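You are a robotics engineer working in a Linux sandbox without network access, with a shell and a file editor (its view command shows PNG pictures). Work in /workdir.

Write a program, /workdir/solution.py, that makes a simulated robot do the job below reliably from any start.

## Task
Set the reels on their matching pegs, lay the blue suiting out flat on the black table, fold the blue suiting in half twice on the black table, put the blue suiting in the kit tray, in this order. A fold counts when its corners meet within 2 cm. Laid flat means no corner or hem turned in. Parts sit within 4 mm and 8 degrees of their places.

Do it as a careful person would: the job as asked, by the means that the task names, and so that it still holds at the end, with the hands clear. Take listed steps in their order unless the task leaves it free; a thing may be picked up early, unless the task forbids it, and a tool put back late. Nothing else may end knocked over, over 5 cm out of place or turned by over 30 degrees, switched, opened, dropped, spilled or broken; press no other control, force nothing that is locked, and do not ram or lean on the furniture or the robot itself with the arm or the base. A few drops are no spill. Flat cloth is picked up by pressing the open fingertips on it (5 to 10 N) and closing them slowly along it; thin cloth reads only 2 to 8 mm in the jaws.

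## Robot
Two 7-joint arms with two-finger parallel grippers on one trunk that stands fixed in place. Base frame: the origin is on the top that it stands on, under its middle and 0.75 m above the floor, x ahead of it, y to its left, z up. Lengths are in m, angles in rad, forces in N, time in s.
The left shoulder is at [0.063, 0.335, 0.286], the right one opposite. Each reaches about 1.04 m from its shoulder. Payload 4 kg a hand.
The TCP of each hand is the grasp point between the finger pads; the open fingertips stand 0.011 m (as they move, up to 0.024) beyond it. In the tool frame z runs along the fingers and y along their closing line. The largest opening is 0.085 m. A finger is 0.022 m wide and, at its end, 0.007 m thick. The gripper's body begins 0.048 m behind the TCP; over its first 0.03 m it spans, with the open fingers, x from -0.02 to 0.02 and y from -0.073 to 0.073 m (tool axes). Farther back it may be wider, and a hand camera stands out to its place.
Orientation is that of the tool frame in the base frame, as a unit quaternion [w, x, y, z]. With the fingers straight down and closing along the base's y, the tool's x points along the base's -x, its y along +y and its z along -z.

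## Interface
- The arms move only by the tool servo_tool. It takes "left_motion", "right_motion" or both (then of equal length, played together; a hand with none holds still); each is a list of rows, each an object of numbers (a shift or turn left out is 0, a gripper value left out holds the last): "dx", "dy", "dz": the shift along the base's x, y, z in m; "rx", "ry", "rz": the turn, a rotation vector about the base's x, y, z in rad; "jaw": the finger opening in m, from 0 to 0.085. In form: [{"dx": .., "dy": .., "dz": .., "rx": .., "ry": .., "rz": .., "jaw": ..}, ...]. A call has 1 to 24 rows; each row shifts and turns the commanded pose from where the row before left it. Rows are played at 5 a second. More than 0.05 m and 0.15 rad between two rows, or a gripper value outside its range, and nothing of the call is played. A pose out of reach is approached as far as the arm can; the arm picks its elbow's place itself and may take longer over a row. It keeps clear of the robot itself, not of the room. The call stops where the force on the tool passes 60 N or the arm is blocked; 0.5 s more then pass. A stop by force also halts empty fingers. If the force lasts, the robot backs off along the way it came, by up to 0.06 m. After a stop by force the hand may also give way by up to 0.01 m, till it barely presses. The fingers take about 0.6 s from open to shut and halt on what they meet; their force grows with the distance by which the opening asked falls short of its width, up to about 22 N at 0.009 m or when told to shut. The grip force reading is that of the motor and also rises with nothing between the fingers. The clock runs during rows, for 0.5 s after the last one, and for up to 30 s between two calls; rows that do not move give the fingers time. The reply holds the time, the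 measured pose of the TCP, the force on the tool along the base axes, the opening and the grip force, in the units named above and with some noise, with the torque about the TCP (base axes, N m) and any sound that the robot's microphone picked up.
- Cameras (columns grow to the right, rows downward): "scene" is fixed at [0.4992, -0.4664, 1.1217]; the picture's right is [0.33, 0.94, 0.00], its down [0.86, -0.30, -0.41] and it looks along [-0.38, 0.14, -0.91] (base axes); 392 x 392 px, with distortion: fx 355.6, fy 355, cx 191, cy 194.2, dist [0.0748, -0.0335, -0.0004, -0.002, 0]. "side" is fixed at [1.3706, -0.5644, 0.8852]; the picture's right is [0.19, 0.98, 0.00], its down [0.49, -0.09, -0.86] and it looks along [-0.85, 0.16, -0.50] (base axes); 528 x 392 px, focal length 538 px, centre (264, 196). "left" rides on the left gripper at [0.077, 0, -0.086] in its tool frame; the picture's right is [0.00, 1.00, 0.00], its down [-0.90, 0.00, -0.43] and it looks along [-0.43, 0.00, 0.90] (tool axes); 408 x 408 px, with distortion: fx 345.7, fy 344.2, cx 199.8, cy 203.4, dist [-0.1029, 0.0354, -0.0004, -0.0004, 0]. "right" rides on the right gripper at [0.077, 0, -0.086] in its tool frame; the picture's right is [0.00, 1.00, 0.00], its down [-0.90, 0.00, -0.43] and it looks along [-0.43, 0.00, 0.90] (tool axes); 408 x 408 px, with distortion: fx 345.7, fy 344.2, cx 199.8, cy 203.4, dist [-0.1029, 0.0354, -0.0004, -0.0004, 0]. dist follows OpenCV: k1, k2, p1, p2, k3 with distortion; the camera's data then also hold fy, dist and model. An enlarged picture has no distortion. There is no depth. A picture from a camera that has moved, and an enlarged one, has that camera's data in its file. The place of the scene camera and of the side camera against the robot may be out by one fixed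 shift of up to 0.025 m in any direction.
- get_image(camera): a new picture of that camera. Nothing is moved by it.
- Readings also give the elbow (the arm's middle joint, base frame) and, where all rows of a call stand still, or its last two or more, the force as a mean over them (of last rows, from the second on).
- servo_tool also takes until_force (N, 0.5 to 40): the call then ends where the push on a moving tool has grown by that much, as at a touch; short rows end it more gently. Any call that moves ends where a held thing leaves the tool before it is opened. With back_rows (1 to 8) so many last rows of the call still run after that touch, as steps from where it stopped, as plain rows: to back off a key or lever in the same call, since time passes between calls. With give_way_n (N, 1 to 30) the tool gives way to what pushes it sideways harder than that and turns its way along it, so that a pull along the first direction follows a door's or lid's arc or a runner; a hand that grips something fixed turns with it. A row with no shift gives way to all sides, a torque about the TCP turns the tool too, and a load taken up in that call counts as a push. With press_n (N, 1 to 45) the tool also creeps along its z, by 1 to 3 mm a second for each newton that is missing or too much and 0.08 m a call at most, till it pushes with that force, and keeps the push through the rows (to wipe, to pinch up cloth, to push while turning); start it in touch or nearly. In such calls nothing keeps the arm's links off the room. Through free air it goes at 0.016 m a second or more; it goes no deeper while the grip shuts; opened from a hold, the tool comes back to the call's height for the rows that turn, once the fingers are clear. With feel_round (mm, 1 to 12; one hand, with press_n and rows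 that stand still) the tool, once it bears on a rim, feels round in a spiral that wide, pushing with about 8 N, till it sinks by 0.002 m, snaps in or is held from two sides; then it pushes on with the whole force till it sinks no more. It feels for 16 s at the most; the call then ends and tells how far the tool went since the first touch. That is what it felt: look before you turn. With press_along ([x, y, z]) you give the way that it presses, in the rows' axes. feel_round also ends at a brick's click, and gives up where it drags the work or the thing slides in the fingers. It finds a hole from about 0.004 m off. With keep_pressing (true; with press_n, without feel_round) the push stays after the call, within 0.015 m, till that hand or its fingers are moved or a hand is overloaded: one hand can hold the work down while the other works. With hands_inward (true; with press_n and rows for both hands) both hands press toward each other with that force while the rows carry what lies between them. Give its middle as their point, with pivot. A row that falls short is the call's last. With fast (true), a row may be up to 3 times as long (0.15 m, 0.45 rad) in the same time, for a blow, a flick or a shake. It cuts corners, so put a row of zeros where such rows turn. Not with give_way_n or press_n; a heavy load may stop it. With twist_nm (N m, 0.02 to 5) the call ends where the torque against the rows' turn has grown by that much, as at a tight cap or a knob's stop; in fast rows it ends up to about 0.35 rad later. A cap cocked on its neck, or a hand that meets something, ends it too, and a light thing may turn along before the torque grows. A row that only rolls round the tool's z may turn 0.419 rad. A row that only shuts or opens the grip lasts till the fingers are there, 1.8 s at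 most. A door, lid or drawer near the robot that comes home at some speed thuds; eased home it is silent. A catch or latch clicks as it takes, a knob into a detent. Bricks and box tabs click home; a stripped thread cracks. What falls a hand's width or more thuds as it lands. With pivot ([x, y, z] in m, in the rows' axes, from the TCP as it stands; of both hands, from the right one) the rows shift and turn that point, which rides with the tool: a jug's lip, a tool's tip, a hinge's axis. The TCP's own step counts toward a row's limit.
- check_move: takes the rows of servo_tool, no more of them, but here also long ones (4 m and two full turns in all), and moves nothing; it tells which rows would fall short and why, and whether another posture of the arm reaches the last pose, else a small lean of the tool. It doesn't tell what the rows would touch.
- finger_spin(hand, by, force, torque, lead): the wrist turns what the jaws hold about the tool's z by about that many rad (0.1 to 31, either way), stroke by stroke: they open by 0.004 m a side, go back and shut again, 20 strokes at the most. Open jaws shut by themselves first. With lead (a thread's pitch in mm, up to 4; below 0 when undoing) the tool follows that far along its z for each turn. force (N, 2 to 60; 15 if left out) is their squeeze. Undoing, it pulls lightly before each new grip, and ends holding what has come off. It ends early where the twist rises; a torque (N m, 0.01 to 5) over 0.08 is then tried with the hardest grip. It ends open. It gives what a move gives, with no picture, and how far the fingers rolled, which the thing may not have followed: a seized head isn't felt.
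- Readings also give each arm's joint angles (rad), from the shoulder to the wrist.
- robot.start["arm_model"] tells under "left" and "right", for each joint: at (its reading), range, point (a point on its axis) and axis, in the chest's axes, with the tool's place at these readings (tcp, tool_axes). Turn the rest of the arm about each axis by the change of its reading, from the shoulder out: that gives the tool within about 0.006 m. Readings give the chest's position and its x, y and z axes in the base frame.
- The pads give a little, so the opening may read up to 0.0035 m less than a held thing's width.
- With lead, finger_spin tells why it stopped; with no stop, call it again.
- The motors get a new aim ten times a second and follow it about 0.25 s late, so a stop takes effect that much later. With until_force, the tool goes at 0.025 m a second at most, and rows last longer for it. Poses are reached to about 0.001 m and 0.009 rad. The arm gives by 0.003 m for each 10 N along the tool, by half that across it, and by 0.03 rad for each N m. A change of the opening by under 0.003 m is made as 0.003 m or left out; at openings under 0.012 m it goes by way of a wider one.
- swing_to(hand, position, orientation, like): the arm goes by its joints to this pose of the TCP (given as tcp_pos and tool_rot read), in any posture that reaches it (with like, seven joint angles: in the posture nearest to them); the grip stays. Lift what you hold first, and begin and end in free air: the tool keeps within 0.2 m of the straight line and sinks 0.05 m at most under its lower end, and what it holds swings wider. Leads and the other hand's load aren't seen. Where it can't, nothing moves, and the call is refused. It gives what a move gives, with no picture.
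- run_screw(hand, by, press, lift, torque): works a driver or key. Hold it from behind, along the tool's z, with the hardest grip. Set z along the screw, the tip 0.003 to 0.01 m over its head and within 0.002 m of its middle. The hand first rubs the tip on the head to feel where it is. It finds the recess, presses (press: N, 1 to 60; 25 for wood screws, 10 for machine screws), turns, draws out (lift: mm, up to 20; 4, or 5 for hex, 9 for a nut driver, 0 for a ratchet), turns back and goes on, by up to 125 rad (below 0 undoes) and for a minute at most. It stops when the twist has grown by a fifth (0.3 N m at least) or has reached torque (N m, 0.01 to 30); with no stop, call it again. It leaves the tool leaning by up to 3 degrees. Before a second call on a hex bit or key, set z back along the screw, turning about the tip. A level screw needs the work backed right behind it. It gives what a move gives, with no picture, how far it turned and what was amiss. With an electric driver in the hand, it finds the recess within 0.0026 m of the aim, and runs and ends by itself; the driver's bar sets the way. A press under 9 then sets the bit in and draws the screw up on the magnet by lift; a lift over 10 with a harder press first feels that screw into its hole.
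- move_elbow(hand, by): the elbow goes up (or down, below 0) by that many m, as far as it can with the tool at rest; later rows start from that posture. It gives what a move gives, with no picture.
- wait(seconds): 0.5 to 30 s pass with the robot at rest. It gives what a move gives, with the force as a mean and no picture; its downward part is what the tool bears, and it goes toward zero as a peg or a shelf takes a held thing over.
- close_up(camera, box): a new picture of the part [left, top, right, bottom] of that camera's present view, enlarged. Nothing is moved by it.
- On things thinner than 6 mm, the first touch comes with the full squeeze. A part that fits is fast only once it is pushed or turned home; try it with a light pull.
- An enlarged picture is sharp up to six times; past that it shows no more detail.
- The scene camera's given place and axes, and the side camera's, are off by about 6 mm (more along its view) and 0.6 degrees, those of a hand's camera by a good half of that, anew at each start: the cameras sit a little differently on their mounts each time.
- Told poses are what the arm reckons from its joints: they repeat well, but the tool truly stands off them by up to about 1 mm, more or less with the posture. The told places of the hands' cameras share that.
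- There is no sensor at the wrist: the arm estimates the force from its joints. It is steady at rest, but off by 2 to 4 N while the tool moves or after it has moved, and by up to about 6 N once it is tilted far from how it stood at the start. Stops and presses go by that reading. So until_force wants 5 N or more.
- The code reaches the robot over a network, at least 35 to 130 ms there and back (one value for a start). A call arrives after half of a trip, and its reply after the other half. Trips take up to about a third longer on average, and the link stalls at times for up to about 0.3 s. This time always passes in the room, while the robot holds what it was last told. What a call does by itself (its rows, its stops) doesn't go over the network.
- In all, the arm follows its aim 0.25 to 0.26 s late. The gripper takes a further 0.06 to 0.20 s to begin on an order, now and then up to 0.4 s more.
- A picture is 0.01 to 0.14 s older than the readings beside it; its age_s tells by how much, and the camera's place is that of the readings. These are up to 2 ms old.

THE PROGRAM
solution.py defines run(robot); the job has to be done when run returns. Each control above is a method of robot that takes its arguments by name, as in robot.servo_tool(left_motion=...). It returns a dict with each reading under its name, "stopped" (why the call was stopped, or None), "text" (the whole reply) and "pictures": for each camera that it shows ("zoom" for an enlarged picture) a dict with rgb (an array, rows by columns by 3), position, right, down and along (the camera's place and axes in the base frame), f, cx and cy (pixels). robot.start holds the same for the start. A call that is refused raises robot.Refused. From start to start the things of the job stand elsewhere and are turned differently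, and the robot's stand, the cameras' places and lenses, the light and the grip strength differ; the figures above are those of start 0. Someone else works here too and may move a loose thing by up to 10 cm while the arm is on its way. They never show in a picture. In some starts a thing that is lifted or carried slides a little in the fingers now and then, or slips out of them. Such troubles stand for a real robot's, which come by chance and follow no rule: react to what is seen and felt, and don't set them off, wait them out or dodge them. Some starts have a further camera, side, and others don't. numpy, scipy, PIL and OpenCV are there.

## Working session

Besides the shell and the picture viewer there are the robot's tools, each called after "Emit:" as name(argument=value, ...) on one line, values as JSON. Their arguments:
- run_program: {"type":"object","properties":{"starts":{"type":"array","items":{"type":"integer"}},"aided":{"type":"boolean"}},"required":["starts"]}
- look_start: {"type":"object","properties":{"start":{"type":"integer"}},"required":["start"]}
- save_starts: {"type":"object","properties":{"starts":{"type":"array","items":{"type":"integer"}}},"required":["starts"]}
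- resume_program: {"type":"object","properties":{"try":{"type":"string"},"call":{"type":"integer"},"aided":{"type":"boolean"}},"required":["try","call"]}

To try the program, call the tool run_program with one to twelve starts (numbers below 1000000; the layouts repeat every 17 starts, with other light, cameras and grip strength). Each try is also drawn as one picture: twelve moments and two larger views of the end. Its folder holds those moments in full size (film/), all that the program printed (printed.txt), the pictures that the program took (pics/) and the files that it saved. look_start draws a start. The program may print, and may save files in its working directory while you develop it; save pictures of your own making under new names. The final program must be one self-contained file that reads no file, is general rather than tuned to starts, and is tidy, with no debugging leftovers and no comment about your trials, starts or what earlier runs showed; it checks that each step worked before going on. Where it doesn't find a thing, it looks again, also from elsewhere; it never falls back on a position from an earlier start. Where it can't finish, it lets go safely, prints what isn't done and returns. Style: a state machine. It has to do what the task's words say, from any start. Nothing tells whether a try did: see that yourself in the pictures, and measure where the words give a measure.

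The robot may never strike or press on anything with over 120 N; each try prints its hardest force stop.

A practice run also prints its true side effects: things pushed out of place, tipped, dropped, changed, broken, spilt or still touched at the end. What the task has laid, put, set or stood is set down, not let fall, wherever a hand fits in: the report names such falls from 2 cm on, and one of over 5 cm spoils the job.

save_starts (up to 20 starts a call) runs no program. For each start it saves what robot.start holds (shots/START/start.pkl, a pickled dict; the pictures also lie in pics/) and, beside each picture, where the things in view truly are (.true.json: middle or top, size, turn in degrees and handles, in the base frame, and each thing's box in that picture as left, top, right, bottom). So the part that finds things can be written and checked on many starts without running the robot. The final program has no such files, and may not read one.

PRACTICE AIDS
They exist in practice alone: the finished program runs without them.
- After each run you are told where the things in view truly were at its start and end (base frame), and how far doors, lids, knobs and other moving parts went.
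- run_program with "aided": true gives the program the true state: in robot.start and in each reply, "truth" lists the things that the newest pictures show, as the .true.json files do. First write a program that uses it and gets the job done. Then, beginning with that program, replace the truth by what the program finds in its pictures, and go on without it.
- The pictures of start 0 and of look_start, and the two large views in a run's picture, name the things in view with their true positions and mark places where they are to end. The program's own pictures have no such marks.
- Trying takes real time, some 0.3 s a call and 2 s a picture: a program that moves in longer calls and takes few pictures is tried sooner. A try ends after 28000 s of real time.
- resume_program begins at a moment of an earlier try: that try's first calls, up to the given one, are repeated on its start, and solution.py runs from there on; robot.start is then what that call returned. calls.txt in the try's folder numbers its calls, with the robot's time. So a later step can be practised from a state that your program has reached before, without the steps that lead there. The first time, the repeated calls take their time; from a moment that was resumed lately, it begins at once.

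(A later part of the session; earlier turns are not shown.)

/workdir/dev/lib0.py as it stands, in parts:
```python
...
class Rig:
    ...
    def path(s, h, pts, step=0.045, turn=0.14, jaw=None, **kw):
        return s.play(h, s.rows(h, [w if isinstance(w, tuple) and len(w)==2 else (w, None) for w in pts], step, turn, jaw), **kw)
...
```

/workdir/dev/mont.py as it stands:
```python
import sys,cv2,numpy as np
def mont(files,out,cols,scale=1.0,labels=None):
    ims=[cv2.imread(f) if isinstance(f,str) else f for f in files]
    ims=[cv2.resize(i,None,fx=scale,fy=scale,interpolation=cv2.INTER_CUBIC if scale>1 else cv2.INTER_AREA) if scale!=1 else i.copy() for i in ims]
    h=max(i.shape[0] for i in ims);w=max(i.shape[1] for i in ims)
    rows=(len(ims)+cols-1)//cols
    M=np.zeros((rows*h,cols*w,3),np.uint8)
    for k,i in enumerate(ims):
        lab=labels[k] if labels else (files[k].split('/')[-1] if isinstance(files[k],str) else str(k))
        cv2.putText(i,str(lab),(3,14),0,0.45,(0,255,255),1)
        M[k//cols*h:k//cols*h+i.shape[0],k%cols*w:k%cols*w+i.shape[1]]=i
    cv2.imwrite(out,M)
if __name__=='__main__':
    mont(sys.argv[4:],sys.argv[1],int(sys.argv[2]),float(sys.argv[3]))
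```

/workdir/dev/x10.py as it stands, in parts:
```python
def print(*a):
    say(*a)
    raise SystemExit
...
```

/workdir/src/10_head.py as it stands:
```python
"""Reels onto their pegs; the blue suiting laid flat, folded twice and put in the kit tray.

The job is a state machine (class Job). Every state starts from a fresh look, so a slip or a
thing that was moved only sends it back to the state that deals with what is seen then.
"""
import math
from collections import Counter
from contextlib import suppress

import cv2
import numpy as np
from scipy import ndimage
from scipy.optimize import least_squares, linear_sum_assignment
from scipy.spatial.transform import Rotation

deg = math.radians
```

```bash
cd /workdir; for s in 421 423 429; do echo "=== $s"; cat runs/042_start$s/log.txt | cut -c1-230 | grep -v '^  pin\|^  slid\|untwist' | sed -n '/FLAT/,$p'; done
```

```text
=== 421
  FLAT
   T flat [[62, -766, 1], [353, -766, 1], [362, -481, 0], [67, -470, 0]] open 0.99 top 0.009 seen-true [[0, 0], [3, -1], [1, 4], [-1, 3]]
fold 88.9 0.0 31.0 [0.0018, 0.0018] 145.0
   T pinched [[86, -768, 1], [334, -766, 2], [343, -472, 0], [87, -472, 0]] open 0.87 top 0.023 
   T hang [[332, -702, 36], [363, -703, 40], [373, -413, 32], [308, -436, 52]] open 0.12 top 0.178 R [31, -1, 4] L [65, 23, -20]
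   T laid [[334, -708, 0], [333, -703, 1], [338, -411, 0], [325, -419, 0]] open 0.46 top 0.021 R [-1, 5, 1] L [13, 8, 0]
look 8 open 0.5 top 0.016 [[334, -708, 0], [333, -703, 1], [339, -411, 0], [325, -419, 0]]
   T strip [[334, -708, 0], [333, -703, 1], [339, -411, 0], [325, -419, 0]] open 0.5 top 0.016 R [-1, 5, 1] L [14, 8, 0]
  strip [0.138, 0.3, 0.15, 0.293] [0.007, 0.011, 0.004] 0.492
  verdict turn_strip true 0.016
rehang [0.0021, 0.0018]
   T pinched [[346, -703, 0], [346, -694, 1], [330, -401, 0], [323, -412, 0]] open 0.46 top 0.032 
   T hang [[373, -702, 30], [375, -691, 37], [367, -402, 51], [348, -419, 47]] open 0.11 top 0.186 R [2, 11, 7] L [19, 17, 4]
   T laid [[341, -700, 0], [338, -690, 1], [320, -398, 0], [323, -415, 0]] open 0.46 top 0.03 R [-3, 10, 1] L [-3, 17, 0]
look 9 open 0.49 top 0.014 [[342, -700, 0], [338, -690, 1], [320, -398, 0], [323, -415, 0]]
   T strip [[342, -700, 0], [338, -690, 1], [320, -398, 0], [323, -415, 0]] open 0.49 top 0.014 R [-4, 10, 1] L [-3, 17, 0]
  strip [0.164, 0.302, 0.122, 0.29] [0.019, 0.018, 0.005] 0.488
  verdict unfold true 0.017
rehang [0.0024, 0.0021]
   T pinched [[343, -702, 0], [339, -691, 3], [327, -400, 0], [326, -414, 0]] open 0.44 top 0.031 
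   T hang [[369, -694, 30], [366, -680, 37], [359, -404, 65], [342, -431, 62]] open 0.11 top 0.185 R [-3, 14, 7] L [17, 27, 3]
   T laid [[341, -696, 0], [338, -682, 1], [302, -393, 0], [309, -415, 0]] open 0.46 top 0.028 R [-3, 14, 1] L [-7, 22, 0]
look 10 open 0.48 top 0.024 [[342, -696, 0], [338, -682, 1], [305, -393, 0], [310, -415, 0]]
   T strip [[342, -696, 0], [338, -682, 1], [305, -393, 0], [310, -415, 0]] open 0.48 top 0.024 R [-4, 14, 1] L [-5, 22, 0]
  strip [0.165, 0.298, 0.122, 0.283] [0.028, 0.01, 0.015] 0.467
  verdict unfold true 0.023
look 11 open 0.48 top 0.023 [[63, -593, 0], [76, -591, 1], [367, -605, 0], [348, -604, 0]]
   T strip [[63, -593, 0], [76, -591, 1], [367, -605, 0], [348, -604, 0]] open 0.48 top 0.023 R [13, 2, 1] L [19, -1, 0]
  strip [0.305, 0.125, 0.281, 0.164] [0.021, 0.017, 0.006] 0.475
  verdict unfold true 0.019
fold 87.1 0.0 31.0 [0.0035, 0.0024] 254.2
   T pinched [[84, -589, 0], [100, -589, 2], [346, -609, 0], [329, -607, 0]] open 0.41 top 0.032 
   T hang [[364, -522, 24], [359, -524, 41], [378, -563, 39], [353, -558, 51]] open 0.07 top 0.182 rel [[0, 20, -15], [-4, 18, 2], [14, -21, 0], [-10, -16, 12]] max 46
   T laid [[337, -550, 1], [323, -554, 1], [327, -574, 0], [314, -568, 0]] open 0.24 top 0.029 rel [[12, 12, 0], [-2, 8, 0], [2, -12, 0], [-11, -6, 0]] max 29
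look 12 open 0.26 top 0.019 [[338, -549, 1], [323, -554, 1], [328, -573, 0], [314, -568, 0]]
   T packet [[338, -549, 1], [323, -554, 1], [328, -573, 0], [314, -568, 0]] open 0.26 top 0.019 rel [[12, 12, 0], [-3, 7, 0], [2, -12, 0], [-12, -7, 0]] max 30
  packet [0.15, 0.166, 0.149, 0.145] [0.016, 0.002, 0.006] 0.259 t 271.4
== step V
   T v-in [[332, -546, 10], [322, -553, 4], [319, -571, 13], [318, -560, 3]] open 0.24 top 0.021 rel [[9, 12, 2], [-1, 4, -4], [-4, -14, 6], [-5, -2, -4]] max 28
  gap 0.043
   T V [[336, -551, 5], [322, -555, 0], [322, -577, 0], [316, -567, 0]] open 0.26 top 0.018 rel [[12, 12, 4], [-2, 8, -1], [-2, -14, -1], [-8, -4, -1]] max 29
look 13 open 0.26 top 0.018 [[336, -551, 5], [322, -555, 0], [322, -577, 0], [316, -567, 0]]
   T packet [[336, -551, 5], [322, -555, 0], [322, -577, 0], [316, -567, 0]] open 0.26 top 0.018 rel [[12, 12, 4], [-2, 8, -1], [-2, -14, -1], [-8, -4, -1]] max 29
  packet [0.15, 0.164, 0.147, 0.147] [0.014, 0.005, 0.009] 0.258 t 290.0
== step S
   T Y-in [[336, -549, 5], [322, -553, 0], [328, -556, 5], [316, -556, 0]] open 0.26 top 0.018 rel [[10, 4, 2], [-4, 0, -2], [2, -2, 2], [-10, -2, -2]] max 21
   T Y [[337, -550, 4], [323, -555, 0], [322, -573, 0], [315, -566, 0]] open 0.26 top 0.018 rel [[13, 11, 3], [-1, 6, -1], [-2, -12, -1], [-9, -5, -1]] max 27
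   T X-in [[318, -550, 4], [314, -557, 0], [313, -574, 0], [305, -568, 0]] open 0.25 top 0.018 rel [[6, 12, 3], [2, 5, -1], [0, -12, -1], [-8, -6, -1]] max 24
   T X [[322, -552, 3], [315, -557, 0], [316, -576, 0], [306, -569, 0]] open 0.26 top 0.018 rel [[7, 12, 2], [0, 6, -1], [1, -12, -1], [-9, -6, -1]] max 24
look 14 open 0.26 top 0.018 [[322, -552, 3], [315, -557, 0], [316, -576, 0], [306, -569, 0]]
   T packet [[322, -552, 3], [315, -557, 0], [316, -576, 0], [306, -569, 0]] open 0.26 top 0.018 rel [[7, 12, 2], [0, 6, -1], [1, -12, -1], [-9, -6, -1]] max 24
  packet [0.145, 0.165, 0.152, 0.147] [0.02, 0.003, 0.017] 0.258 t 313.0
== step E
trouble the right hand fell short of its pose
look 15 open 0.26 top 0.018 [[322, -552, 3], [315, -557, 0], [316, -576, 0], [306, -569, 0]]
   T packet [[322, -552, 3], [315, -557, 0], [316, -576, 0], [306, -569, 0]] open 0.26 top 0.018 rel [[7, 12, 2], [0, 6, -1], [1, -12, -1], [-9, -6, -1]] max 24
  packet [0.145, 0.165, 0.152, 0.148] [0.019, 0.003, 0.015] 0.258 t 340.9
== step P
   T Y-in [[323, -551, 2], [314, -554, 5], [320, -560, 3], [307, -557, 0]] open 0.25 top 0.017 rel [[7, 4, 0], [-2, 2, 2], [4, -4, 0], [-9, -2, -2]] max 17
   T Ypin [[324, -552, 1], [315, -557, 0], [317, -573, 0], [306, -569, 0]] open 0.26 top 0.017 rel [[8, 11, 1], [0, 6, 0], [2, -10, 0], [-10, -6, 0]] max 24
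   T X-in [[309, -552, 0], [307, -557, 2], [302, -574, 0], [302, -566, 3]] open 0.25 top 0.017 rel [[4, 10, -1], [2, 5, 1], [-3, -12, -1], [-3, -4, 2]] max 23
   T Xpin [[323, -552, 1], [314, -557, 2], [318, -577, 0], [306, -570, 0]] open 0.26 top 0.017 rel [[8, 12, 0], [-1, 7, 1], [3, -13, -1], [-9, -6, -1]] max 25
   T unpinned [[323, -552, 1], [314, -557, 2], [318, -577, 0], [305, -570, 0]] open 0.26 top 0.017 rel [[8, 12, 0], [-1, 7, 1], [3, -13, -1], [-10, -6, -1]] max 25
look 16 open 0.26 top 0.017 [[323, -552, 1], [314, -557, 2], [318, -577, 0], [305, -570, 0]]
   T packet [[323, -552, 1], [314, -557, 2], [318, -577, 0], [305, -570, 0]] open 0.26 top 0.017 rel [[8, 12, 0], [-1, 7, 1], [3, -13, -1], [-10, -6, -1]] max 25
  packet [0.147, 0.164, 0.151, 0.15] [0.019, 0.003, 0.017] 0.259 t 372.8
== step C
   T v-in [[303, -548, 10], [306, -551, 0], [316, -567, 9], [308, -557, 19]] open 0.21 top 0.027 rel [[-5, 8, 0], [-2, 5, -10], [8, -11, 0], [0, -1, 10]] max 23
  gap 0.0038
corner grip 0.0035
   T pinched [[303, -547, 21], [306, -551, 12], [316, -566, 21], [308, -556, 30]] open 0.21 top 0.037 rel [[-5, 8, 0], [-2, 4, -9], [8, -11, 0], [0, -1, 9]] max 23
   T hang [[239, -470, 222], [242, -473, 212], [252, -489, 221], [244, -479, 231]] open 0.12 top 0.238 rel [[-5, 8, 0], [-2, 5, -10], [8, -11, 0], [0, -1, 10]] max 23
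   T laid [[296, -724, 20], [299, -727, 10], [310, -743, 19], [302, -732, 28]] open 0.22 top 0.036 rel [[-6, 8, 1], [-3, 4, -9], [8, -12, 0], [0, 0, 9]] max 23
   T released [[321, -720, 3], [319, -726, 0], [318, -741, 0], [314, -733, 6]] open 0.25 top 0.021 rel [[3, 10, 1], [1, 4, -2], [0, -11, -2], [-4, -3, 4]] max 21
look 18 open 0.25 top 0.021 [[321, -720, 3], [319, -726, 0], [318, -741, 0], [314, -733, 6]]
   T packet [[321, -720, 3], [319, -726, 0], [318, -741, 0], [314, -733, 6]] open 0.25 top 0.021 rel [[3, 10, 1], [1, 4, -2], [0, -11, -2], [-4, -3, 4]] max 21
  packet [0.133, 0.147, 0.159, 0.147] [0.024, 0.015, 0.018] 0.237 t 401.2
{'judge_spread': 4, 'pull_open': 1, 'spread': 2, 'draw_back': 2, 'fold_square': 1, 'judge_strip': 4, 'rehang': 2, 'turn_strip': 1, 'fold_strip': 1, 'experiments': 1} 401.2
=== 423
  FLAT
   T flat [[41, -764, 0], [334, -781, 5], [348, -495, 11], [63, -471, 0]] open 0.99 top 0.011 seen-true [[-1, -1], [0, -4], [10, 4], [-3, 5]]
fold 85.9 0.0 31.0 [0.0016, 0.0016] 143.4
   T pinched [[63, -759, 0], [308, -785, 0], [310, -493, 10], [91, -467, 0]] open 0.82 top 0.025 
   T hang [[370, -707, 40], [374, -707, 42], [370, -419, 56], [349, -413, 34]] open 0.14 top 0.179 R [4, 0, 2] L [21, -6, 22]
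   T laid [[340, -705, 0], [342, -704, 1], [309, -414, 12], [334, -410, 0]] open 0.45 top 0.023 R [2, 1, 1] L [-25, -4, 12]
look 7 open 0.45 top 0.026 [[351, -700, 1], [349, -701, 0], [333, -408, 0], [308, -411, 12]]
   T strip [[349, -701, 0], [351, -700, 1], [308, -411, 12], [333, -408, 0]] open 0.45 top 0.026 R [2, 1, 1] L [-25, -3, 12]
  strip [0.141, 0.297, 0.136, 0.285] [0.006, 0.016, 0.005] 0.453
  verdict unfold true 0.028
rehang [0.0021, 0.0021]
   T pinched [[352, -694, 0], [354, -693, 1], [308, -405, 11], [326, -398, 0]] open 0.42 top 0.038 
   T hang [[368, -691, 42], [372, -691, 46], [387, -408, 84], [365, -399, 71]] open 0.11 top 0.194 R [4, 0, 4] L [22, -9, 13]
   T laid [[330, -694, 0], [329, -696, 1], [299, -406, 12], [309, -399, 0]] open 0.42 top 0.038 R [-1, -2, 1] L [-10, -7, 12]
look 8 open 0.46 top 0.031 [[329, -696, 1], [330, -694, 0], [311, -399, 0], [301, -406, 12]]
   T strip [[330, -694, 0], [329, -696, 1], [301, -406, 12], [311, -399, 0]] open 0.46 top 0.031 R [-1, -2, 1] L [-10, -7, 12]
  strip [0.144, 0.301, 0.135, 0.286] [0.01, 0.014, 0.006] 0.446
  verdict unfold true 0.017
rehang [0.0016, 0.0021]
   T pinched [[331, -696, 0], [325, -700, 0], [307, -409, 13], [319, -402, 0]] open 0.44 top 0.03 
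   T hang [[364, -699, 31], [368, -697, 45], [379, -429, 59], [348, -407, 38]] open 0.09 top 0.185 R [4, 2, 14] L [31, -22, 21]
   T laid [[340, -701, 0], [327, -704, 1], [317, -412, 12], [340, -408, 0]] open 0.48 top 0.027 R [-13, -3, 1] L [-23, -4, 12]
look 9 open 0.5 top 0.024 [[327, -704, 1], [341, -701, 0], [340, -408, 0], [317, -413, 12]]
   T strip [[341, -701, 0], [327, -704, 1], [317, -413, 12], [340, -408, 0]] open 0.5 top 0.024 R [-14, -3, 1] L [-23, -5, 12]
  strip [0.145, 0.296, 0.133, 0.294] [0.011, 0.008, 0.002] 0.5
  verdict unfold true 0.026
look 10 open 0.51 top 0.024 [[83, -603, 1], [86, -616, 0], [378, -604, 0], [372, -581, 12]]
   T strip [[86, -616, 0], [83, -603, 1], [372, -581, 12], [378, -604, 0]] open 0.51 top 0.024 R [-3, 13, 1] L [-6, 23, 12]
  strip [0.294, 0.133, 0.289, 0.144] [0.013, 0.007, 0.004] 0.502
  verdict unfold true 0.027
fold 91.1 0.0 31.0 [0.0023, 0.0021] 250.4
   T pinched [[101, -619, 0], [108, -613, 1], [355, -580, 12], [361, -608, 0]] open 0.44 top 0.026 
   T hang [[347, -557, 28], [349, -542, 32], [373, -527, 35], [352, -560, 30]] open 0.08 top 0.182 rel [[-8, -10, -3], [-6, 4, 1], [18, 20, 4], [-3, -14, -1]] max 40
   T laid [[337, -566, 0], [325, -552, 0], [334, -531, 13], [337, -565, 1]] open 0.23 top 0.032 rel [[4, -12, -4], [-8, 2, -4], [1, 22, 10], [4, -12, -2]] max 37
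look 11 open 0.25 top 0.031 [[325, -553, 0], [338, -567, 0], [338, -566, 1], [335, -532, 13]]
   T packet [[338, -567, 0], [325, -553, 0], [335, -532, 13], [338, -566, 1]] open 0.25 top 0.031 rel [[4, -12, -4], [-9, 2, -4], [1, 22, 10], [4, -12, -2]] max 37
  packet [0.149, 0.146, 0.146, 0.151] [0.004, 0.004, 0.008] 0.251 t 269.1
== step S
   T Y-in [[336, -549, 3], [324, -547, 0], [336, -526, 14], [337, -551, 6]] open 0.25 top 0.031 rel [[3, -6, -3], [-9, -4, -6], [3, 17, 8], [4, -8, 0]] max 27
   T Y [[338, -564, 0], [325, -550, 0], [336, -530, 12], [338, -563, 1]] open 0.26 top 0.031 rel [[4, -12, -3], [-9, 2, -3], [2, 22, 9], [4, -11, -2]] max 36
   T X-in [[328, -563, 2], [323, -551, 0], [316, -523, 13], [327, -564, 3]] open 0.25 top 0.031 rel [[4, -13, -2], [0, -1, -4], [-8, 27, 8], [4, -14, -2]] max 43
   T X [[336, -564, 0], [324, -551, 0], [328, -524, 12], [337, -564, 1]] open 0.26 top 0.031 rel [[5, -13, -3], [-7, 0, -3], [-3, 27, 9], [6, -13, -2]] max 42
look 12 open 0.26 top 0.031 [[324, -551, 0], [336, -564, 0], [337, -564, 1], [328, -524, 12]]
   T packet [[336, -564, 0], [324, -551, 0], [328, -524, 12], [337, -564, 1]] open 0.26 top 0.031 rel [[5, -13, -3], [-7, 0, -3], [-3, 27, 9], [6, -13, -2]] max 42
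  packet [0.145, 0.145, 0.149, 0.153] [0.005, 0.004, 0.004] 0.251 t 291.3
== step V
   T v-in [[334, -557, 16], [330, -530, 1], [326, -521, 20], [339, -561, 18]] open 0.24 top 0.032 rel [[2, -15, 2], [-2, 12, -13], [-6, 21, 6], [7, -19, 4]] max 42
  gap 0.0455
   T V [[347, -562, 0], [331, -547, 0], [329, -523, 14], [343, -563, 2]] open 0.26 top 0.029 rel [[10, -13, -4], [-6, 2, -4], [-8, 26, 10], [6, -14, -2]] max 45
look 13 open 0.26 top 0.029 [[331, -547, 0], [347, -562, 0], [343, -563, 2], [329, -523, 14]]
   T packet [[347, -562, 0], [331, -547, 0], [329, -523, 14], [343, -563, 2]] open 0.26 top 0.029 rel [[10, -13, -4], [-6, 2, -4], [-8, 26, 10], [6, -14, -2]] max 45
  packet [0.147, 0.145, 0.149, 0.152] [0.006, 0.004, 0.007] 0.253 t 309.2
== step E
trouble the right hand fell short of its pose
look 14 open 0.26 top 0.029 [[331, -547, 0], [347, -562, 0], [343, -563, 2], [329, -523, 14]]
   T packet [[347, -562, 0], [331, -547, 0], [329, -523, 14], [343, -563, 2]] open 0.26 top 0.029 rel [[10, -13, -4], [-6, 2, -4], [-8, 26, 10], [6, -14, -2]] max 45
  packet [0.146, 0.145, 0.149, 0.154] [0.006, 0.005, 0.005] 0.253 t 326.1
== step V
   T v-in [[342, -554, 13], [336, -532, 1], [330, -519, 21], [343, -559, 16]] open 0.24 top 0.03 rel [[4, -13, 0], [-2, 9, -12], [-8, 22, 8], [5, -18, 3]] max 42
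  gap 0.046
   T V [[352, -559, 1], [336, -543, 0], [332, -518, 14], [346, -561, 4]] open 0.26 top 0.028 rel [[10, -14, -4], [-6, 2, -5], [-10, 27, 9], [4, -16, -1]] max 47
look 15 open 0.26 top 0.028 [[336, -543, 0], [352, -559, 1], [346, -561, 4], [332, -518, 14]]
   T packet [[352, -559, 1], [336, -543, 0], [332, -518, 14], [346, -561, 4]] open 0.26 top 0.028 rel [[10, -14, -4], [-6, 2, -5], [-10, 27, 9], [4, -16, -1]] max 47
  packet [0.147, 0.143, 0.15, 0.155] [0.01, 0.009, 0.0] 0.255 t 344.9
== step C
   T v-in [[342, -554, 13], [333, -539, 2], [319, -528, 25], [349, -553, 29]] open 0.21 top 0.043 rel [[6, -10, -4], [-3, 4, -15], [-17, 16, 8], [13, -10, 12]] max 39
  gap 0.0023
corner grip 0.0023
   T pinched [[342, -554, 24], [332, -539, 12], [318, -527, 36], [348, -553, 39]] open 0.21 top 0.054 rel [[7, -11, -4], [-3, 4, -16], [-17, 16, 8], [13, -10, 11]] max 39
   T hang [[263, -493, 225], [253, -478, 213], [239, -466, 236], [269, -491, 240]] open 0.13 top 0.253 rel [[7, -11, -4], [-3, 4, -16], [-17, 16, 8], [13, -9, 12]] max 39
   T laid [[344, -712, 25], [334, -697, 13], [320, -686, 37], [350, -710, 40]] open 0.19 top 0.054 rel [[7, -11, -4], [-3, 4, -16], [-17, 15, 8], [13, -9, 11]] max 38
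   T released [[346, -715, 0], [332, -702, 1], [333, -683, 21], [353, -718, 12]] open 0.21 top 0.036 rel [[5, -10, -8], [-9, 2, -8], [-8, 22, 12], [12, -14, 4]] max 41
look 17 open 0.21 top 0.036 [[332, -702, 1], [346, -715, 0], [353, -718, 12], [333, -683, 21]]
   T packet [[346, -715, 0], [332, -702, 1], [333, -683, 21], [353, -718, 12]] open 0.21 top 0.036 rel [[5, -10, -8], [-9, 2, -8], [-8, 22, 12], [12, -14, 4]] max 41
  packet [0.118, 0.139, 0.152, 0.128] [0.013, 0.022, 0.013] 0.204 t 373.7
{'judge_spread': 4, 'pull_open': 1, 'spread': 2, 'draw_back': 2, 'fold_square': 1, 'judge_strip': 4, 'rehang': 2, 'turn_strip': 1, 'fold_strip': 1, 'experiments': 1} 373.7
=== 429
  FLAT
   T flat [[55, -755, 0], [349, -735, 0], [336, -448, 0], [46, -462, 0]] open 0.99 top 0.007 seen-true [[3, -1], [-2, -3], [-1, -4], [2, -2]]
fold 92.2 0.0 31.0 [0.0016, 0.002] 97.5
   T pinched [[80, -762, 0], [335, -729, 0], [301, -433, 0], [62, -469, 0]] open 0.86 top 0.025 
   T hang [[352, -703, 34], [375, -684, 30], [369, -392, 62], [355, -428, 34]] open 0.13 top 0.178 R [23, 19, -4] L [14, 36, 28]
   T laid [[344, -705, 0], [346, -689, 1], [323, -392, 0], [330, -412, 0]] open 0.48 top 0.022 R [2, 16, 1] L [-7, 20, 0]
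look 5 open 0.5 top 0.019 [[345, -705, 0], [347, -689, 1], [324, -393, 0], [331, -412, 0]]
   T strip [[345, -705, 0], [347, -689, 1], [324, -393, 0], [331, -412, 0]] open 0.5 top 0.019 R [2, 16, 1] L [-7, 19, 0]
  strip [0.143, 0.305, 0.119, 0.292] [0.02, 0.004, 0.002] 0.483
  verdict unfold true 0.02
rehang [0.0028, 0.0016]
   T pinched [[348, -703, 0], [349, -685, 1], [318, -391, 0], [333, -412, 2]] open 0.44 top 0.037 
   T hang [[400, -695, 35], [388, -689, 51], [359, -397, 80], [343, -416, 71]] open 0.12 top 0.193 R [-12, 6, 16] L [16, 19, 9]
   T laid [[347, -697, 1], [333, -688, 1], [294, -394, 0], [309, -408, 3]] open 0.46 top 0.036 R [-14, 9, 0] L [-15, 14, -3]
look 6 open 0.5 top 0.024 [[346, -696, 2], [332, -687, 1], [299, -395, 0], [312, -408, 3]]
   T strip [[346, -696, 2], [332, -687, 1], [299, -395, 0], [312, -408, 3]] open 0.5 top 0.024 R [-14, 9, -1] L [-13, 13, -3]
  strip [0.144, 0.286, 0.118, 0.291] [0.018, 0.004, 0.004] 0.48
  verdict unfold true 0.019
rehang [0.0024, 0.002]
   T pinched [[344, -702, 2], [330, -693, 1], [307, -399, 0], [318, -411, 2]] open 0.44 top 0.037 
   T hang [[367, -708, 50], [368, -695, 64], [392, -400, 85], [352, -422, 65]] open 0.14 top 0.192 R [1, 13, 14] L [40, 22, 20]
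   T laid [[331, -707, 2], [317, -695, 1], [297, -401, 0], [312, -417, 2]] open 0.45 top 0.036 R [-14, 12, -1] L [-15, 16, -2]
look 7 open 0.49 top 0.023 [[331, -707, 2], [319, -694, 1], [298, -401, 0], [313, -416, 2]]
   T strip [[331, -707, 2], [319, -694, 1], [298, -401, 0], [313, -416, 2]] open 0.49 top 0.023 R [-12, 13, -1] L [-15, 15, -2]
  strip [0.157, 0.297, 0.106, 0.29] [0.019, 0.004, 0.018] 0.473
  verdict unfold true 0.021
look 8 open 0.5 top 0.021 [[73, -604, 2], [87, -592, 1], [378, -590, 0], [363, -603, 2]]
   T strip [[73, -604, 2], [87, -592, 1], [378, -590, 0], [363, -603, 2]] open 0.5 top 0.021 R [14, 12, -1] L [15, 13, -2]
  strip [0.297, 0.118, 0.29, 0.157] [0.018, 0.004, 0.015] 0.483
  verdict unfold true 0.02
fold 87.7 0.0 31.0 [0.002, 0.002] 203.4
   T pinched [[91, -604, 1], [106, -587, 1], [356, -600, 0], [346, -614, 2]] open 0.44 top 0.028 
   T hang [[353, -554, 30], [357, -528, 36], [380, -528, 31], [376, -548, 33]] open 0.09 top 0.184 rel [[-14, -14, -2], [-10, 12, 4], [14, 12, -2], [10, -8, 0]] max 37
   T laid [[342, -556, 0], [326, -533, 0], [341, -535, 2], [339, -556, 2]] open 0.25 top 0.029 rel [[5, -11, -1], [-11, 12, -1], [4, 10, 1], [2, -11, 1]] max 28
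look 9 open 0.27 top 0.023 [[343, -556, 0], [326, -533, 0], [341, -534, 2], [340, -556, 3]]
   T packet [[343, -556, 0], [326, -533, 0], [341, -534, 2], [340, -556, 3]] open 0.27 top 0.023 rel [[6, -11, -1], [-12, 12, -1], [4, 11, 1], [2, -11, 2]] max 28
  packet [0.148, 0.155, 0.149, 0.153] [0.009, 0.002, 0.005] 0.259 t 220.7
== step V
   T v-in [[351, -541, 7], [331, -524, 0], [337, -533, 15], [343, -545, 14]] open 0.26 top 0.024 rel [[10, -5, -2], [-10, 12, -9], [-4, 3, 6], [2, -9, 5]] max 27
  gap 0.0452
   T V [[352, -547, 0], [333, -528, 0], [347, -529, 2], [349, -549, 2]] open 0.27 top 0.024 rel [[7, -9, -1], [-12, 10, -1], [2, 9, 1], [4, -11, 1]] max 26
look 10 open 0.27 top 0.024 [[352, -547, 0], [333, -528, 0], [347, -529, 2], [349, -549, 2]]
   T packet [[352, -547, 0], [333, -528, 0], [347, -529, 2], [349, -549, 2]] open 0.27 top 0.024 rel [[7, -9, -1], [-12, 10, -1], [2, 9, 1], [4, -11, 1]] max 26
  packet [0.147, 0.15, 0.149, 0.155] [0.009, 0.003, 0.009] 0.256 t 239.5
== step S
   T Y-in [[350, -530, 3], [333, -527, 0], [342, -520, 29], [347, -530, 5]] open 0.26 top 0.029 rel [[7, -3, -6], [-10, 0, -9], [-1, 7, 20], [4, -3, -4]] max 31
   T Y [[351, -548, 0], [333, -528, 0], [347, -529, 2], [350, -548, 1]] open 0.27 top 0.023 rel [[6, -10, -1], [-12, 10, -1], [2, 9, 1], [5, -10, 0]] max 26
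   T X-in [[344, -549, 3], [332, -528, 0], [335, -531, 4], [340, -549, 6]] open 0.26 top 0.022 rel [[6, -10, 0], [-6, 11, -3], [-3, 8, 1], [2, -10, 3]] max 24
   T X [[350, -548, 0], [332, -528, 0], [346, -529, 2], [349, -549, 1]] open 0.27 top 0.023 rel [[6, -10, -1], [-12, 10, -1], [2, 10, 1], [5, -10, 0]] max 27
look 11 open 0.27 top 0.023 [[350, -548, 0], [332, -528, 0], [346, -529, 2], [349, -549, 1]]
   T packet [[350, -548, 0], [332, -528, 0], [346, -529, 2], [349, -549, 1]] open 0.27 top 0.023 rel [[6, -10, -1], [-12, 10, -1], [2, 10, 1], [5, -10, 0]] max 27
  packet [0.147, 0.153, 0.149, 0.154] [0.01, 0.003, 0.007] 0.258 t 262.7
== step E
trouble the right hand fell short of its pose
look 12 open 0.27 top 0.023 [[350, -548, 0], [332, -528, 0], [346, -529, 2], [349, -549, 1]]
   T packet [[350, -548, 0], [332, -528, 0], [346, -529, 2], [349, -549, 1]] open 0.27 top 0.023 rel [[6, -10, -1], [-12, 10, -1], [2, 10, 1], [5, -10, 0]] max 27
  packet [0.146, 0.153, 0.15, 0.155] [0.009, 0.002, 0.007] 0.259 t 279.1
== step P
   T Y-in [[347, -528, 2], [332, -528, 0], [345, -526, 17], [346, -533, 5]] open 0.26 top 0.017 rel [[4, 1, -4], [-10, 1, -6], [2, 3, 11], [4, -4, -1]] max 21
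   T Ypin [[350, -548, 0], [332, -529, 0], [346, -529, 3], [348, -548, 2]] open 0.27 top 0.017 rel [[6, -10, -1], [-12, 10, -1], [2, 10, 2], [4, -10, 1]] max 26
   T X-in [[344, -549, 4], [332, -529, 0], [336, -531, 4], [340, -549, 7]] open 0.26 top 0.017 rel [[6, -10, 0], [-6, 10, -4], [-2, 8, 0], [2, -10, 3]] max 23
   T Xpin [[349, -549, 0], [332, -529, 0], [346, -529, 3], [348, -549, 2]] open 0.27 top 0.017 rel [[5, -10, -1], [-12, 10, -1], [2, 10, 2], [4, -10, 1]] max 26
   T unpinned [[349, -549, 0], [332, -529, 0], [346, -529, 3], [348, -549, 3]] open 0.27 top 0.019 rel [[5, -10, -2], [-12, 10, -2], [2, 10, 2], [4, -10, 2]] max 26
look 13 open 0.27 top 0.019 [[349, -549, 0], [332, -529, 0], [346, -529, 3], [348, -549, 3]]
   T packet [[349, -549, 0], [332, -529, 0], [346, -529, 3], [348, -549, 3]] open 0.27 top 0.019 rel [[5, -10, -2], [-12, 10, -2], [2, 10, 2], [4, -10, 2]] max 26
  packet [0.147, 0.152, 0.149, 0.154] [0.009, 0.002, 0.009] 0.257 t 311.3
== step C
   T v-in [[346, -539, 11], [336, -523, 0], [333, -528, 20], [337, -533, 9]] open 0.23 top 0.027 rel [[8, -8, 1], [-2, 8, -10], [-5, 3, 10], [-1, -2, -1]] max 21
  gap 0.0024
corner grip 0.0024
   T pinched [[345, -539, 22], [338, -526, 0], [331, -527, 32], [336, -532, 21]] open 0.23 top 0.039 rel [[8, -8, 3], [0, 5, -19], [-6, 4, 13], [-2, -1, 2]] max 32
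   T hang [[268, -473, 222], [283, -504, 0], [255, -462, 231], [259, -466, 220]] open 0.12 top 0.238 R [15, -31, -222] L [-4, 4, 11]
   T laid [[337, -713, 21], [305, -693, 0], [323, -702, 30], [328, -707, 20]] open 0.19 top 0.038 rel [[14, -9, 3], [-18, 11, -18], [0, 2, 12], [5, -3, 2]] max 43
   T released [[339, -719, 7], [305, -693, 0], [328, -707, 20], [322, -723, 11]] open 0.2 top 0.035 rel [[16, -8, -2], [-18, 18, -10], [4, 4, 10], [-2, -12, 2]] max 43
look 15 open 0.2 top 0.035 [[339, -719, 7], [305, -693, 0], [328, -707, 20], [322, -723, 11]]
   T packet [[339, -719, 7], [305, -693, 0], [328, -707, 20], [322, -723, 11]] open 0.2 top 0.035 rel [[16, -8, -2], [-18, 18, -10], [4, 4, 10], [-2, -12, 2]] max 43
  packet [0.123, 0.15, 0.155, 0.11] [0.017, 0.013, 0.06] 0.186 t 342.8
{'judge_spread': 3, 'pull_open': 1, 'spread': 1, 'draw_back': 1, 'fold_square': 1, 'judge_strip': 4, 'rehang': 2, 'turn_strip': 1, 'fold_strip': 1, 'experiments': 1} 342.8
```

```bash
cd /workdir; for s in 426 427 428 430 432 422; do echo "=== $s"; cat runs/042_start$s/log.txt | cut -c1-200 | grep -v '^  pin\|^  slid\|untwist\|^look' | sed -n '/FLAT/,$p' | head -9; done; grep -h "no holds" -A3 runs/042_start432/log.txt | head -8
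```

```text
=== 426
  FLAT
   T flat [[69, -759, 0], [363, -759, 0], [349, -476, 12], [62, -469, 2]] open 1.0 top 0.012 seen-true [[1, 0], [-5, 0], [4, 5], [-1, 1]]
fold 91.4 0.0 31.0 [0.0016, 0.0016] 193.8
   T pinched [[86, -753, 0], [340, -761, 0], [326, -473, 11], [90, -460, 2]] open 0.85 top 0.03 
   T hang [[351, -693, 43], [355, -702, 44], [373, -416, 49], [330, -405, 41]] open 0.17 top 0.181 R [4, -9, 1] L [43, -11, 8]
   T laid [[324, -690, 0], [339, -702, 0], [325, -413, 13], [320, -398, 0]] open 0.46 top 0.024 R [15, -12, 0] L [5, -15, 13]
   T strip [[324, -690, 0], [339, -702, 0], [326, -414, 13], [322, -398, 0]] open 0.48 top 0.019 R [15, -12, 0] L [4, -16, 13]
  strip [0.137, 0.299, 0.138, 0.281] [0.018, 0.009, 0.009] 0.477
  verdict unfold true 0.021
=== 427
  FLAT
   T flat [[30, -758, 3], [324, -785, 0], [355, -500, 0], [62, -467, 3]] open 0.99 top 0.012 seen-true [[2, 0], [-3, -2], [1, 1], [1, 1]]
fold 83.5 0.0 31.0 [0.002, 0.002] 135.0
   T pinched [[47, -747, 2], [306, -787, 0], [335, -497, 0], [99, -457, 3]] open 0.86 top 0.038 
   T hang [[335, -692, 32], [353, -699, 34], [366, -410, 51], [363, -400, 54]] open 0.12 top 0.194 R [18, -7, 2] L [3, -10, -3]
   T laid [[338, -697, 0], [338, -702, 1], [332, -410, 0], [323, -400, 0]] open 0.47 top 0.037 R [0, -5, 1] L [9, -10, 0]
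   T strip [[338, -697, 0], [338, -703, 1], [335, -412, 0], [326, -402, 0]] open 0.49 top 0.028 R [0, -6, 1] L [9, -10, 0]
  strip [0.146, 0.297, 0.14, 0.287] [0.012, 0.003, 0.007] 0.484
  verdict unfold true 0.013
=== 428
  FLAT
   T flat [[35, -752, 0], [326, -783, 0], [360, -498, 0], [68, -460, 1]] open 0.99 top 0.009 seen-true [[4, 0], [-2, 1], [-1, -1], [0, -3]]
fold 83.6 0.0 31.0 [0.0015, 0.0019] 94.8
   T pinched [[53, -758, 0], [304, -791, 0], [345, -498, 0], [83, -465, 1]] open 0.89 top 0.022 
   T hang [[333, -692, 33], [370, -710, 43], [353, -418, 33], [336, -407, 37]] open 0.11 top 0.181 R [37, -18, 10] L [17, -11, -4]
   T laid [[338, -696, 0], [336, -709, 1], [340, -412, 1], [335, -401, 0]] open 0.48 top 0.024 R [-2, -13, 1] L [5, -11, 1]
   T strip [[338, -696, 0], [336, -709, 1], [340, -412, 1], [335, -401, 0]] open 0.5 top 0.019 R [-2, -13, 1] L [5, -11, 1]
  strip [0.126, 0.305, 0.148, 0.284] [0.012, 0.004, 0.003] 0.48
  verdict unfold true 0.013
=== 430
  FLAT
   T flat [[51, -749, 0], [347, -758, 0], [353, -468, 0], [59, -457, 4]] open 0.99 top 0.008 seen-true [[3, 2], [-4, 3], [-2, 1], [1, -2]]
fold 88.7 0.0 31.0 [0.0021, 0.0021] 93.5
   T pinched [[71, -751, 0], [312, -772, 0], [338, -476, 0], [76, -455, 3]] open 0.88 top 0.028 
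   T hang [[352, -703, 34], [462, -672, 129], [361, -432, 32], [349, -410, 34]] open 0.18 top 0.183 R [110, 31, 95] L [12, -22, -2]
   T laid [[335, -706, 0], [324, -719, 2], [340, -422, 1], [339, -411, 0]] open 0.47 top 0.027 R [-11, -13, 2] L [1, -11, 1]
   T strip [[341, -703, 0], [332, -716, 1], [340, -422, 1], [339, -411, 0]] open 0.5 top 0.02 R [-9, -13, 1] L [1, -11, 1]
  strip [0.134, 0.298, 0.147, 0.287] [0.011, 0.011, 0.008] 0.471
  verdict unfold true 0.016
=== 432
  FLAT
   T flat [[62, -756, 0], [350, -710, 0], [308, -438, 15], [17, -466, 3]] open 0.99 top 0.015 seen-true [[3, -2], [1, -1], [4, 5], [2, -1]]
no holds 1.25 times; it has an f, cx and cy of its own
  quad [0.292, 0.288, 0.295, 0.295] [0.006, 0.002, 0.003] area 0.973 margin 0.024
  FLAT
   T flat [[62, -756, 0], [350, -710, 0], [308, -438, 15], [17, -466, 3]] open 0.99 top 0.015 seen-true [[3, -2], [1, 0], [4, 5], [1, -1]]
no holds 1.25 times; it has an f, cx and cy of its own
  quad [0.292, 0.288, 0.295, 0.295] [0.006, 0.002, 0.002] area 0.972 margin 0.024
  FLAT
=== 422
  FLAT
   T flat [[5, -749, 0], [295, -799, 0], [344, -516, 2], [58, -458, 0]] open 1.0 top 0.006 seen-true [[3, 0], [-4, -3], [3, 0], [2, -2]]
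fold 79.4 0.0 31.0 [0.0015, 0.0015] 107.3
   T pinched [[27, -754, 0], [274, -805, 0], [332, -517, 2], [74, -464, 0]] open 0.89 top 0.025 
  quad [0.111, 0.299, 0.056, 0.288] [0.009, 0.015, 0.0] area 0.28 margin 0.128
  pull [0.0036]
  quad [0.129, 0.274, 0.087, 0.289] [0.018, 0.018, 0.001] area 0.326 margin 0.021
  pair score 0.426 hem 0.7 [0.7, 1.0] False best 0.426 left [0.307, -0.452] [66.0, 30.0]
  spread [0.002, 0.002] span 0.264 False t 162.5
no holds 1.25 times; it has an f, cx and cy of its own
look 6 open 0.99 top 0.015 [[350, -710, 0], [62, -756, 0], [17, -466, 3], [308, -438, 15]]
  quad [0.292, 0.288, 0.295, 0.295] [0.006, 0.002, 0.003] area 0.973 margin 0.024
  FLAT
--
no holds 1.25 times; it has an f, cx and cy of its own
look 8 open 0.99 top 0.015 [[350, -710, 0], [62, -756, 0], [17, -466, 3], [308, -438, 15]]
  quad [0.292, 0.288, 0.295, 0.295] [0.006, 0.002, 0.002] area 0.972 margin 0.024
```

```bash
cd /workdir; ls runs/042_start421 runs/042_start421/pics | head -60; cat dev/tc.py dev/tz.py; python3 -c "
import json,glob
f=sorted(glob.glob('shots/*/pics/*scene*.true.json'))[0]
for t in json.load(open(f)) if isinstance(json.load(open(f)),list) else json.load(open(f)).get('things',[]):
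    if 'suit' in t['name']: print(t)
"
```

```text
runs/042_start421:
calls.txt
film
film.png
log.pkl
log.txt
pics
printed.txt
solution.py

runs/042_start421/pics:
000_left.json
000_left.png
000_right.json
000_right.png
000_scene.json
000_scene.png
000_side.json
000_side.png
004_zoom.json
004_zoom.png
006_zoom.json
006_zoom.png
020_zoom.json
020_zoom.png
037_zoom.json
037_zoom.png
051_zoom.json
051_zoom.png
066_zoom.json
066_zoom.png
080_zoom.json
080_zoom.png
084_zoom.json
084_zoom.png
098_zoom.json
098_zoom.png
110_zoom.json
110_zoom.png
122_zoom.json
122_zoom.png
132_zoom.json
132_zoom.png
145_zoom.json
145_zoom.png
154_zoom.json
154_zoom.png
167_zoom.json
167_zoom.png
177_zoom.json
177_zoom.png
195_zoom.json
195_zoom.png
203_left.json
203_left.png
208_zoom.json
208_zoom.png
# usage: tc.py cols scale runprefix [starts] : cloth looks of a run with holds, one row per start
import sys,glob,pickle,os
sys.path.insert(0,'/workdir/dev')
from mont import mont
exec(''.join(open(f).read() for f in ['/workdir/src/10_head.py','/workdir/src/20_geometry.py']))
def draw(e,centre=None,size=0.5,step=0.002):
    c=e.get('cloth')
    v=TopView(e['pic'],(c['centre'] if c else [0.2,-0.6]) if centre is None else centre,size,0.002,step)
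    im=np.ascontiguousarray((255*(np.clip(v.rgb,0,255)/255)**0.7).astype(np.uint8)[...,::-1])
    px=lambda p:tuple(int(round(a)) for a in ((np.array(p[:2])-v.origin)/v.step)[::-1])
    if c:
        for p,h in zip(c['outline'],np.abs(c['hem'])): cv2.circle(im,px(p),0,(0,int(255*h),int(255*(1-h))),-1)
        for i in c['tips']: cv2.putText(im,'%d'%(9.99*c['corner'][i]),px(c['outline'][i]+0.014*unit(c['outline'][i]-c['centre'])+[0.007,-0.007]),0,0.4,(0,255,255),1)
    for t in e['truth'] or []:
        if t.get('name')=='blue suiting':
            for p in t['own_corners']: cv2.drawMarker(im,px(p),(255,0,255),cv2.MARKER_CROSS,7,1)
    for h,p in (e.get('holds') or {}).items():
        d=left_of(heading(p[3]))*0.02; cv2.line(im,px(p[:2]-d),px(p[:2]+d),(0,160,255) if h=='left' else (255,255,255),2)
    return im
if __name__=='__main__':
    cols=int(sys.argv[1]); ims=[];lab=[]
    pre=sys.argv[3] if sys.argv[3]!='L' else sorted(os.listdir('/workdir/runs'))[-1][:3]
    for r in sorted(glob.glob('/workdir/runs/'+pre+'*'),key=lambda r:int(r.split('start')[-1])):
        s=r.split('start')[-1]
        if len(sys.argv)>4 and s not in sys.argv[4].split(','): continue
        if not os.path.exists(r+'/log.pkl'): continue
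        for k,e in enumerate(pickle.load(open(r+'/log.pkl','rb'))):
            if 'cloth' in e: ims.append(draw(e)); lab.append('%s.%d'%(s,k))
        while len(ims)%cols and not os.environ.get('PACK'): ims.append(np.zeros((8,8,3),np.uint8)); lab.append('')
    mont(ims,'/workdir/view/a.png',cols,float(sys.argv[2]),lab)
# usage: tz.py cols scale run start.k start.k ... : zoomed looks
import sys,pickle,glob
sys.path.insert(0,'/workdir/dev')
from tc import *
ims=[]
for a in sys.argv[4:]:
    s,k=a.split('.'); e=pickle.load(open(glob.glob('/workdir/runs/%s*_start%s/log.pkl'%(sys.argv[3],s))[0],'rb'))[int(k)]
    ims.append(draw(e,None,float(os.environ.get('SIZE',0.36)),0.0007))
mont(ims,'/workdir/view/a.png',int(sys.argv[1]),float(sys.argv[2]),sys.argv[4:])
{'name': 'blue suiting', 'centre': [0.043, -0.79, 0.013], 'corners': [[-0.051, -0.813, 0.018], [0.137, -0.892, 0.0], [0.11, -0.731, 0.016], [-0.028, -0.708, 0.0]], 'top_z': 0.048, 'own_corners': [[-0.052, -0.8, 0.0], [-0.028, -0.708, 0.0], [0.006, -0.696, 0.003], [0.137, -0.892, 0.0]], 'lies_open': 0.33, 'box': [12, 213, 64, 280]}
```

```bash
cd /workdir; python3 - <<'E'
import pickle,glob,cv2,numpy as np
for r in sorted(glob.glob('runs/0[34]*/log.pkl')):
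    try: L=pickle.load(open(r,'rb'))
    except Exception as e: continue
    for k,e in enumerate(L):
        if e.get('tag')=='study': print(r,k,e['pic']['rgb'].shape,round(e['pic']['f']), np.round(e['pic']['position'],2))
E
cat dev/mont.py
```

```text
runs/039_start406/log.pkl 25 (408, 408, 3) 1318 [ 0.25 -0.49  0.52]
runs/039_start406/log.pkl 26 (408, 408, 3) 893 [ 0.5  -0.63  0.24]
runs/039_start406/log.pkl 29 (408, 408, 3) 1241 [ 0.21 -0.04  0.52]
runs/039_start406/log.pkl 30 (408, 408, 3) 893 [ 0.42 -0.18  0.23]
import sys,cv2,numpy as np
def mont(files,out,cols,scale=1.0,labels=None):
    ims=[cv2.imread(f) if isinstance(f,str) else f for f in files]
    ims=[cv2.resize(i,None,fx=scale,fy=scale,interpolation=cv2.INTER_CUBIC if scale>1 else cv2.INTER_AREA) if scale!=1 else i.copy() for i in ims]
    h=max(i.shape[0] for i in ims);w=max(i.shape[1] for i in ims)
    rows=(len(ims)+cols-1)//cols
    M=np.zeros((rows*h,cols*w,3),np.uint8)
    for k,i in enumerate(ims):
        lab=labels[k] if labels else (files[k].split('/')[-1] if isinstance(files[k],str) else str(k))
        cv2.putText(i,str(lab),(3,14),0,0.45,(0,255,255),1)
        M[k//cols*h:k//cols*h+i.shape[0],k%cols*w:k%cols*w+i.shape[1]]=i
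    cv2.imwrite(out,M)
if __name__=='__main__':
    mont(sys.argv[4:],sys.argv[1],int(sys.argv[2]),float(sys.argv[3]))
```

```bash
cd /workdir; SIZE=0.36 python3 dev/tz.py 3 1.0 042 428.5 428.4 429.4 429.5 430.4 430.5 2>&1 | tail -2; grep -n "^look" runs/042_start428/log.txt | head -8 | cut -c1-60
```

```text
2:look 0 open 0.29 top 0.047 [[6, -848, 2], [21, -738, 0], [
5:look 1 open 0.67 top 0.028 [[351, -694, 0], [86, -633, 0],
9:look 2 open 0.77 top 0.037 [[376, -726, -59], [152, -705, 
13:look 3 open 0.99 top 0.009 [[326, -783, 0], [35, -752, 0]
21:look 5 open 0.5 top 0.019 [[336, -709, 1], [338, -696, 0]
29:look 6 open 0.5 top 0.024 [[306, -717, 0], [325, -690, 0]
37:look 7 open 0.48 top 0.025 [[308, -705, 0], [325, -681, 0
43:look 8 open 0.49 top 0.02 [[77, -606, 0], [102, -618, 0],
```

View /workdir/view/a.png

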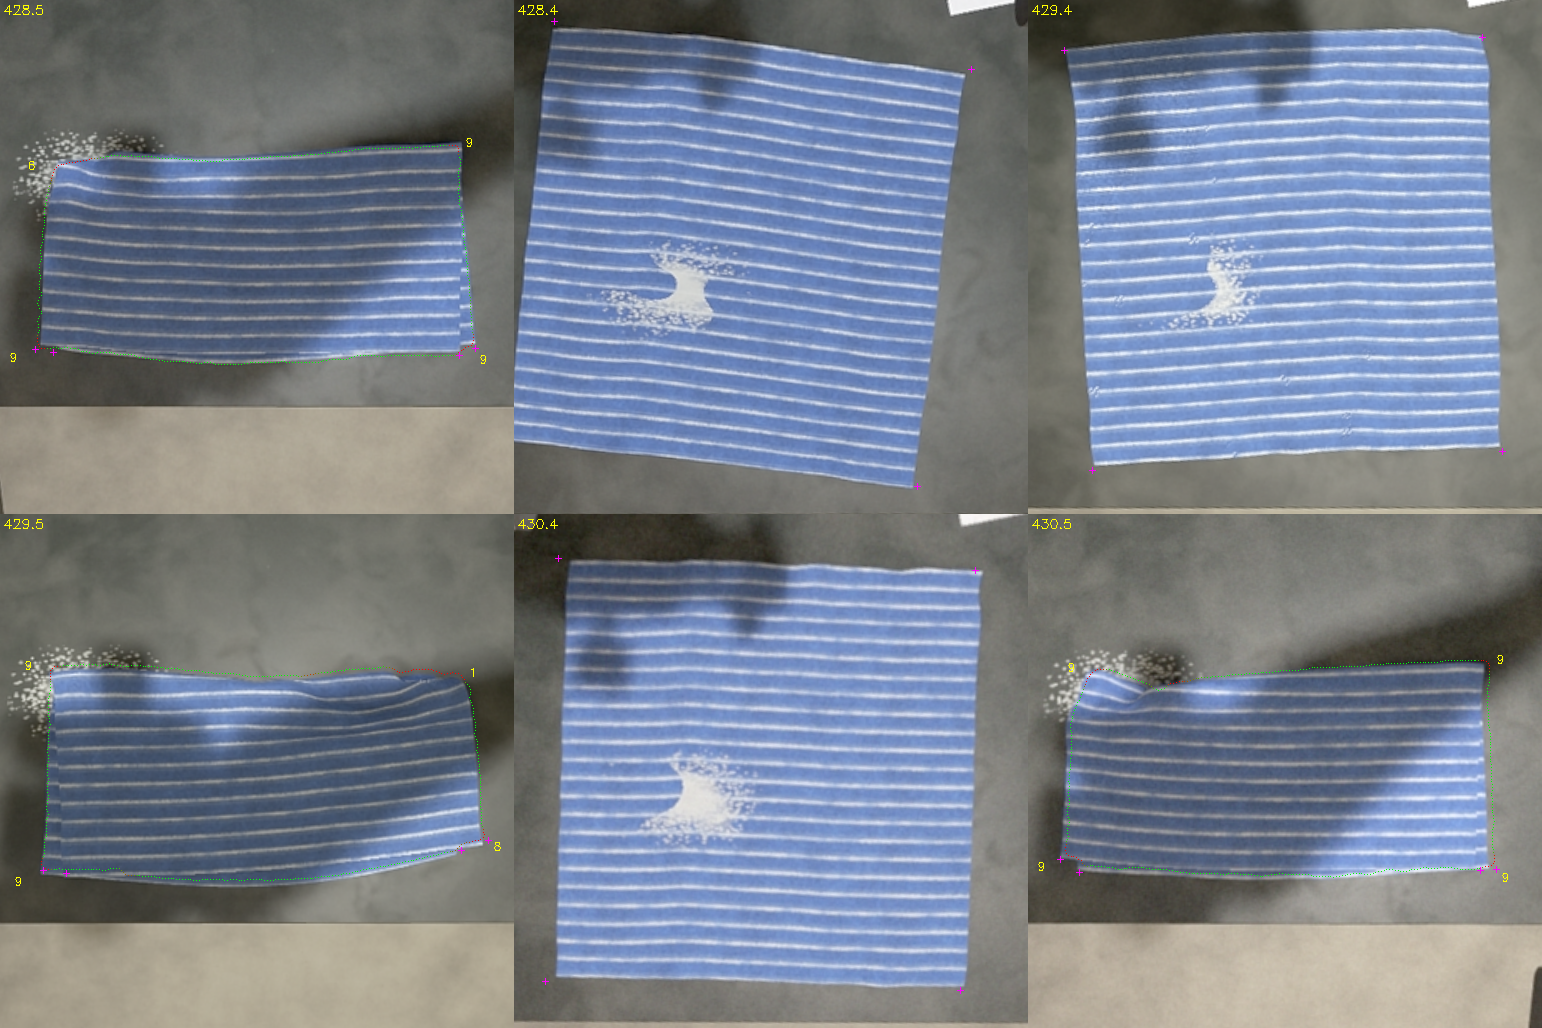

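```bash
cd /workdir; python3 - <<'E'
import pickle,glob,cv2,numpy as np,sys
sys.path.insert(0,'dev')
from mont import mont
L=pickle.load(open('runs/039_start406/log.pkl','rb'))
ims=[np.ascontiguousarray((255*(L[k]['pic']['rgb']/255)**0.7).astype(np.uint8)[...,::-1]) for k in (25,26,30)]
L=pickle.load(open('runs/042_start421/log.pkl','rb'))
ims+=[np.ascontiguousarray((255*(L[k]['pic']['rgb']/255)**0.7).astype(np.uint8)[...,::-1]) for k in (12,17,18)]
mont(ims,'view/a.png',3,1.3)
E
```

```text
(no output)
```

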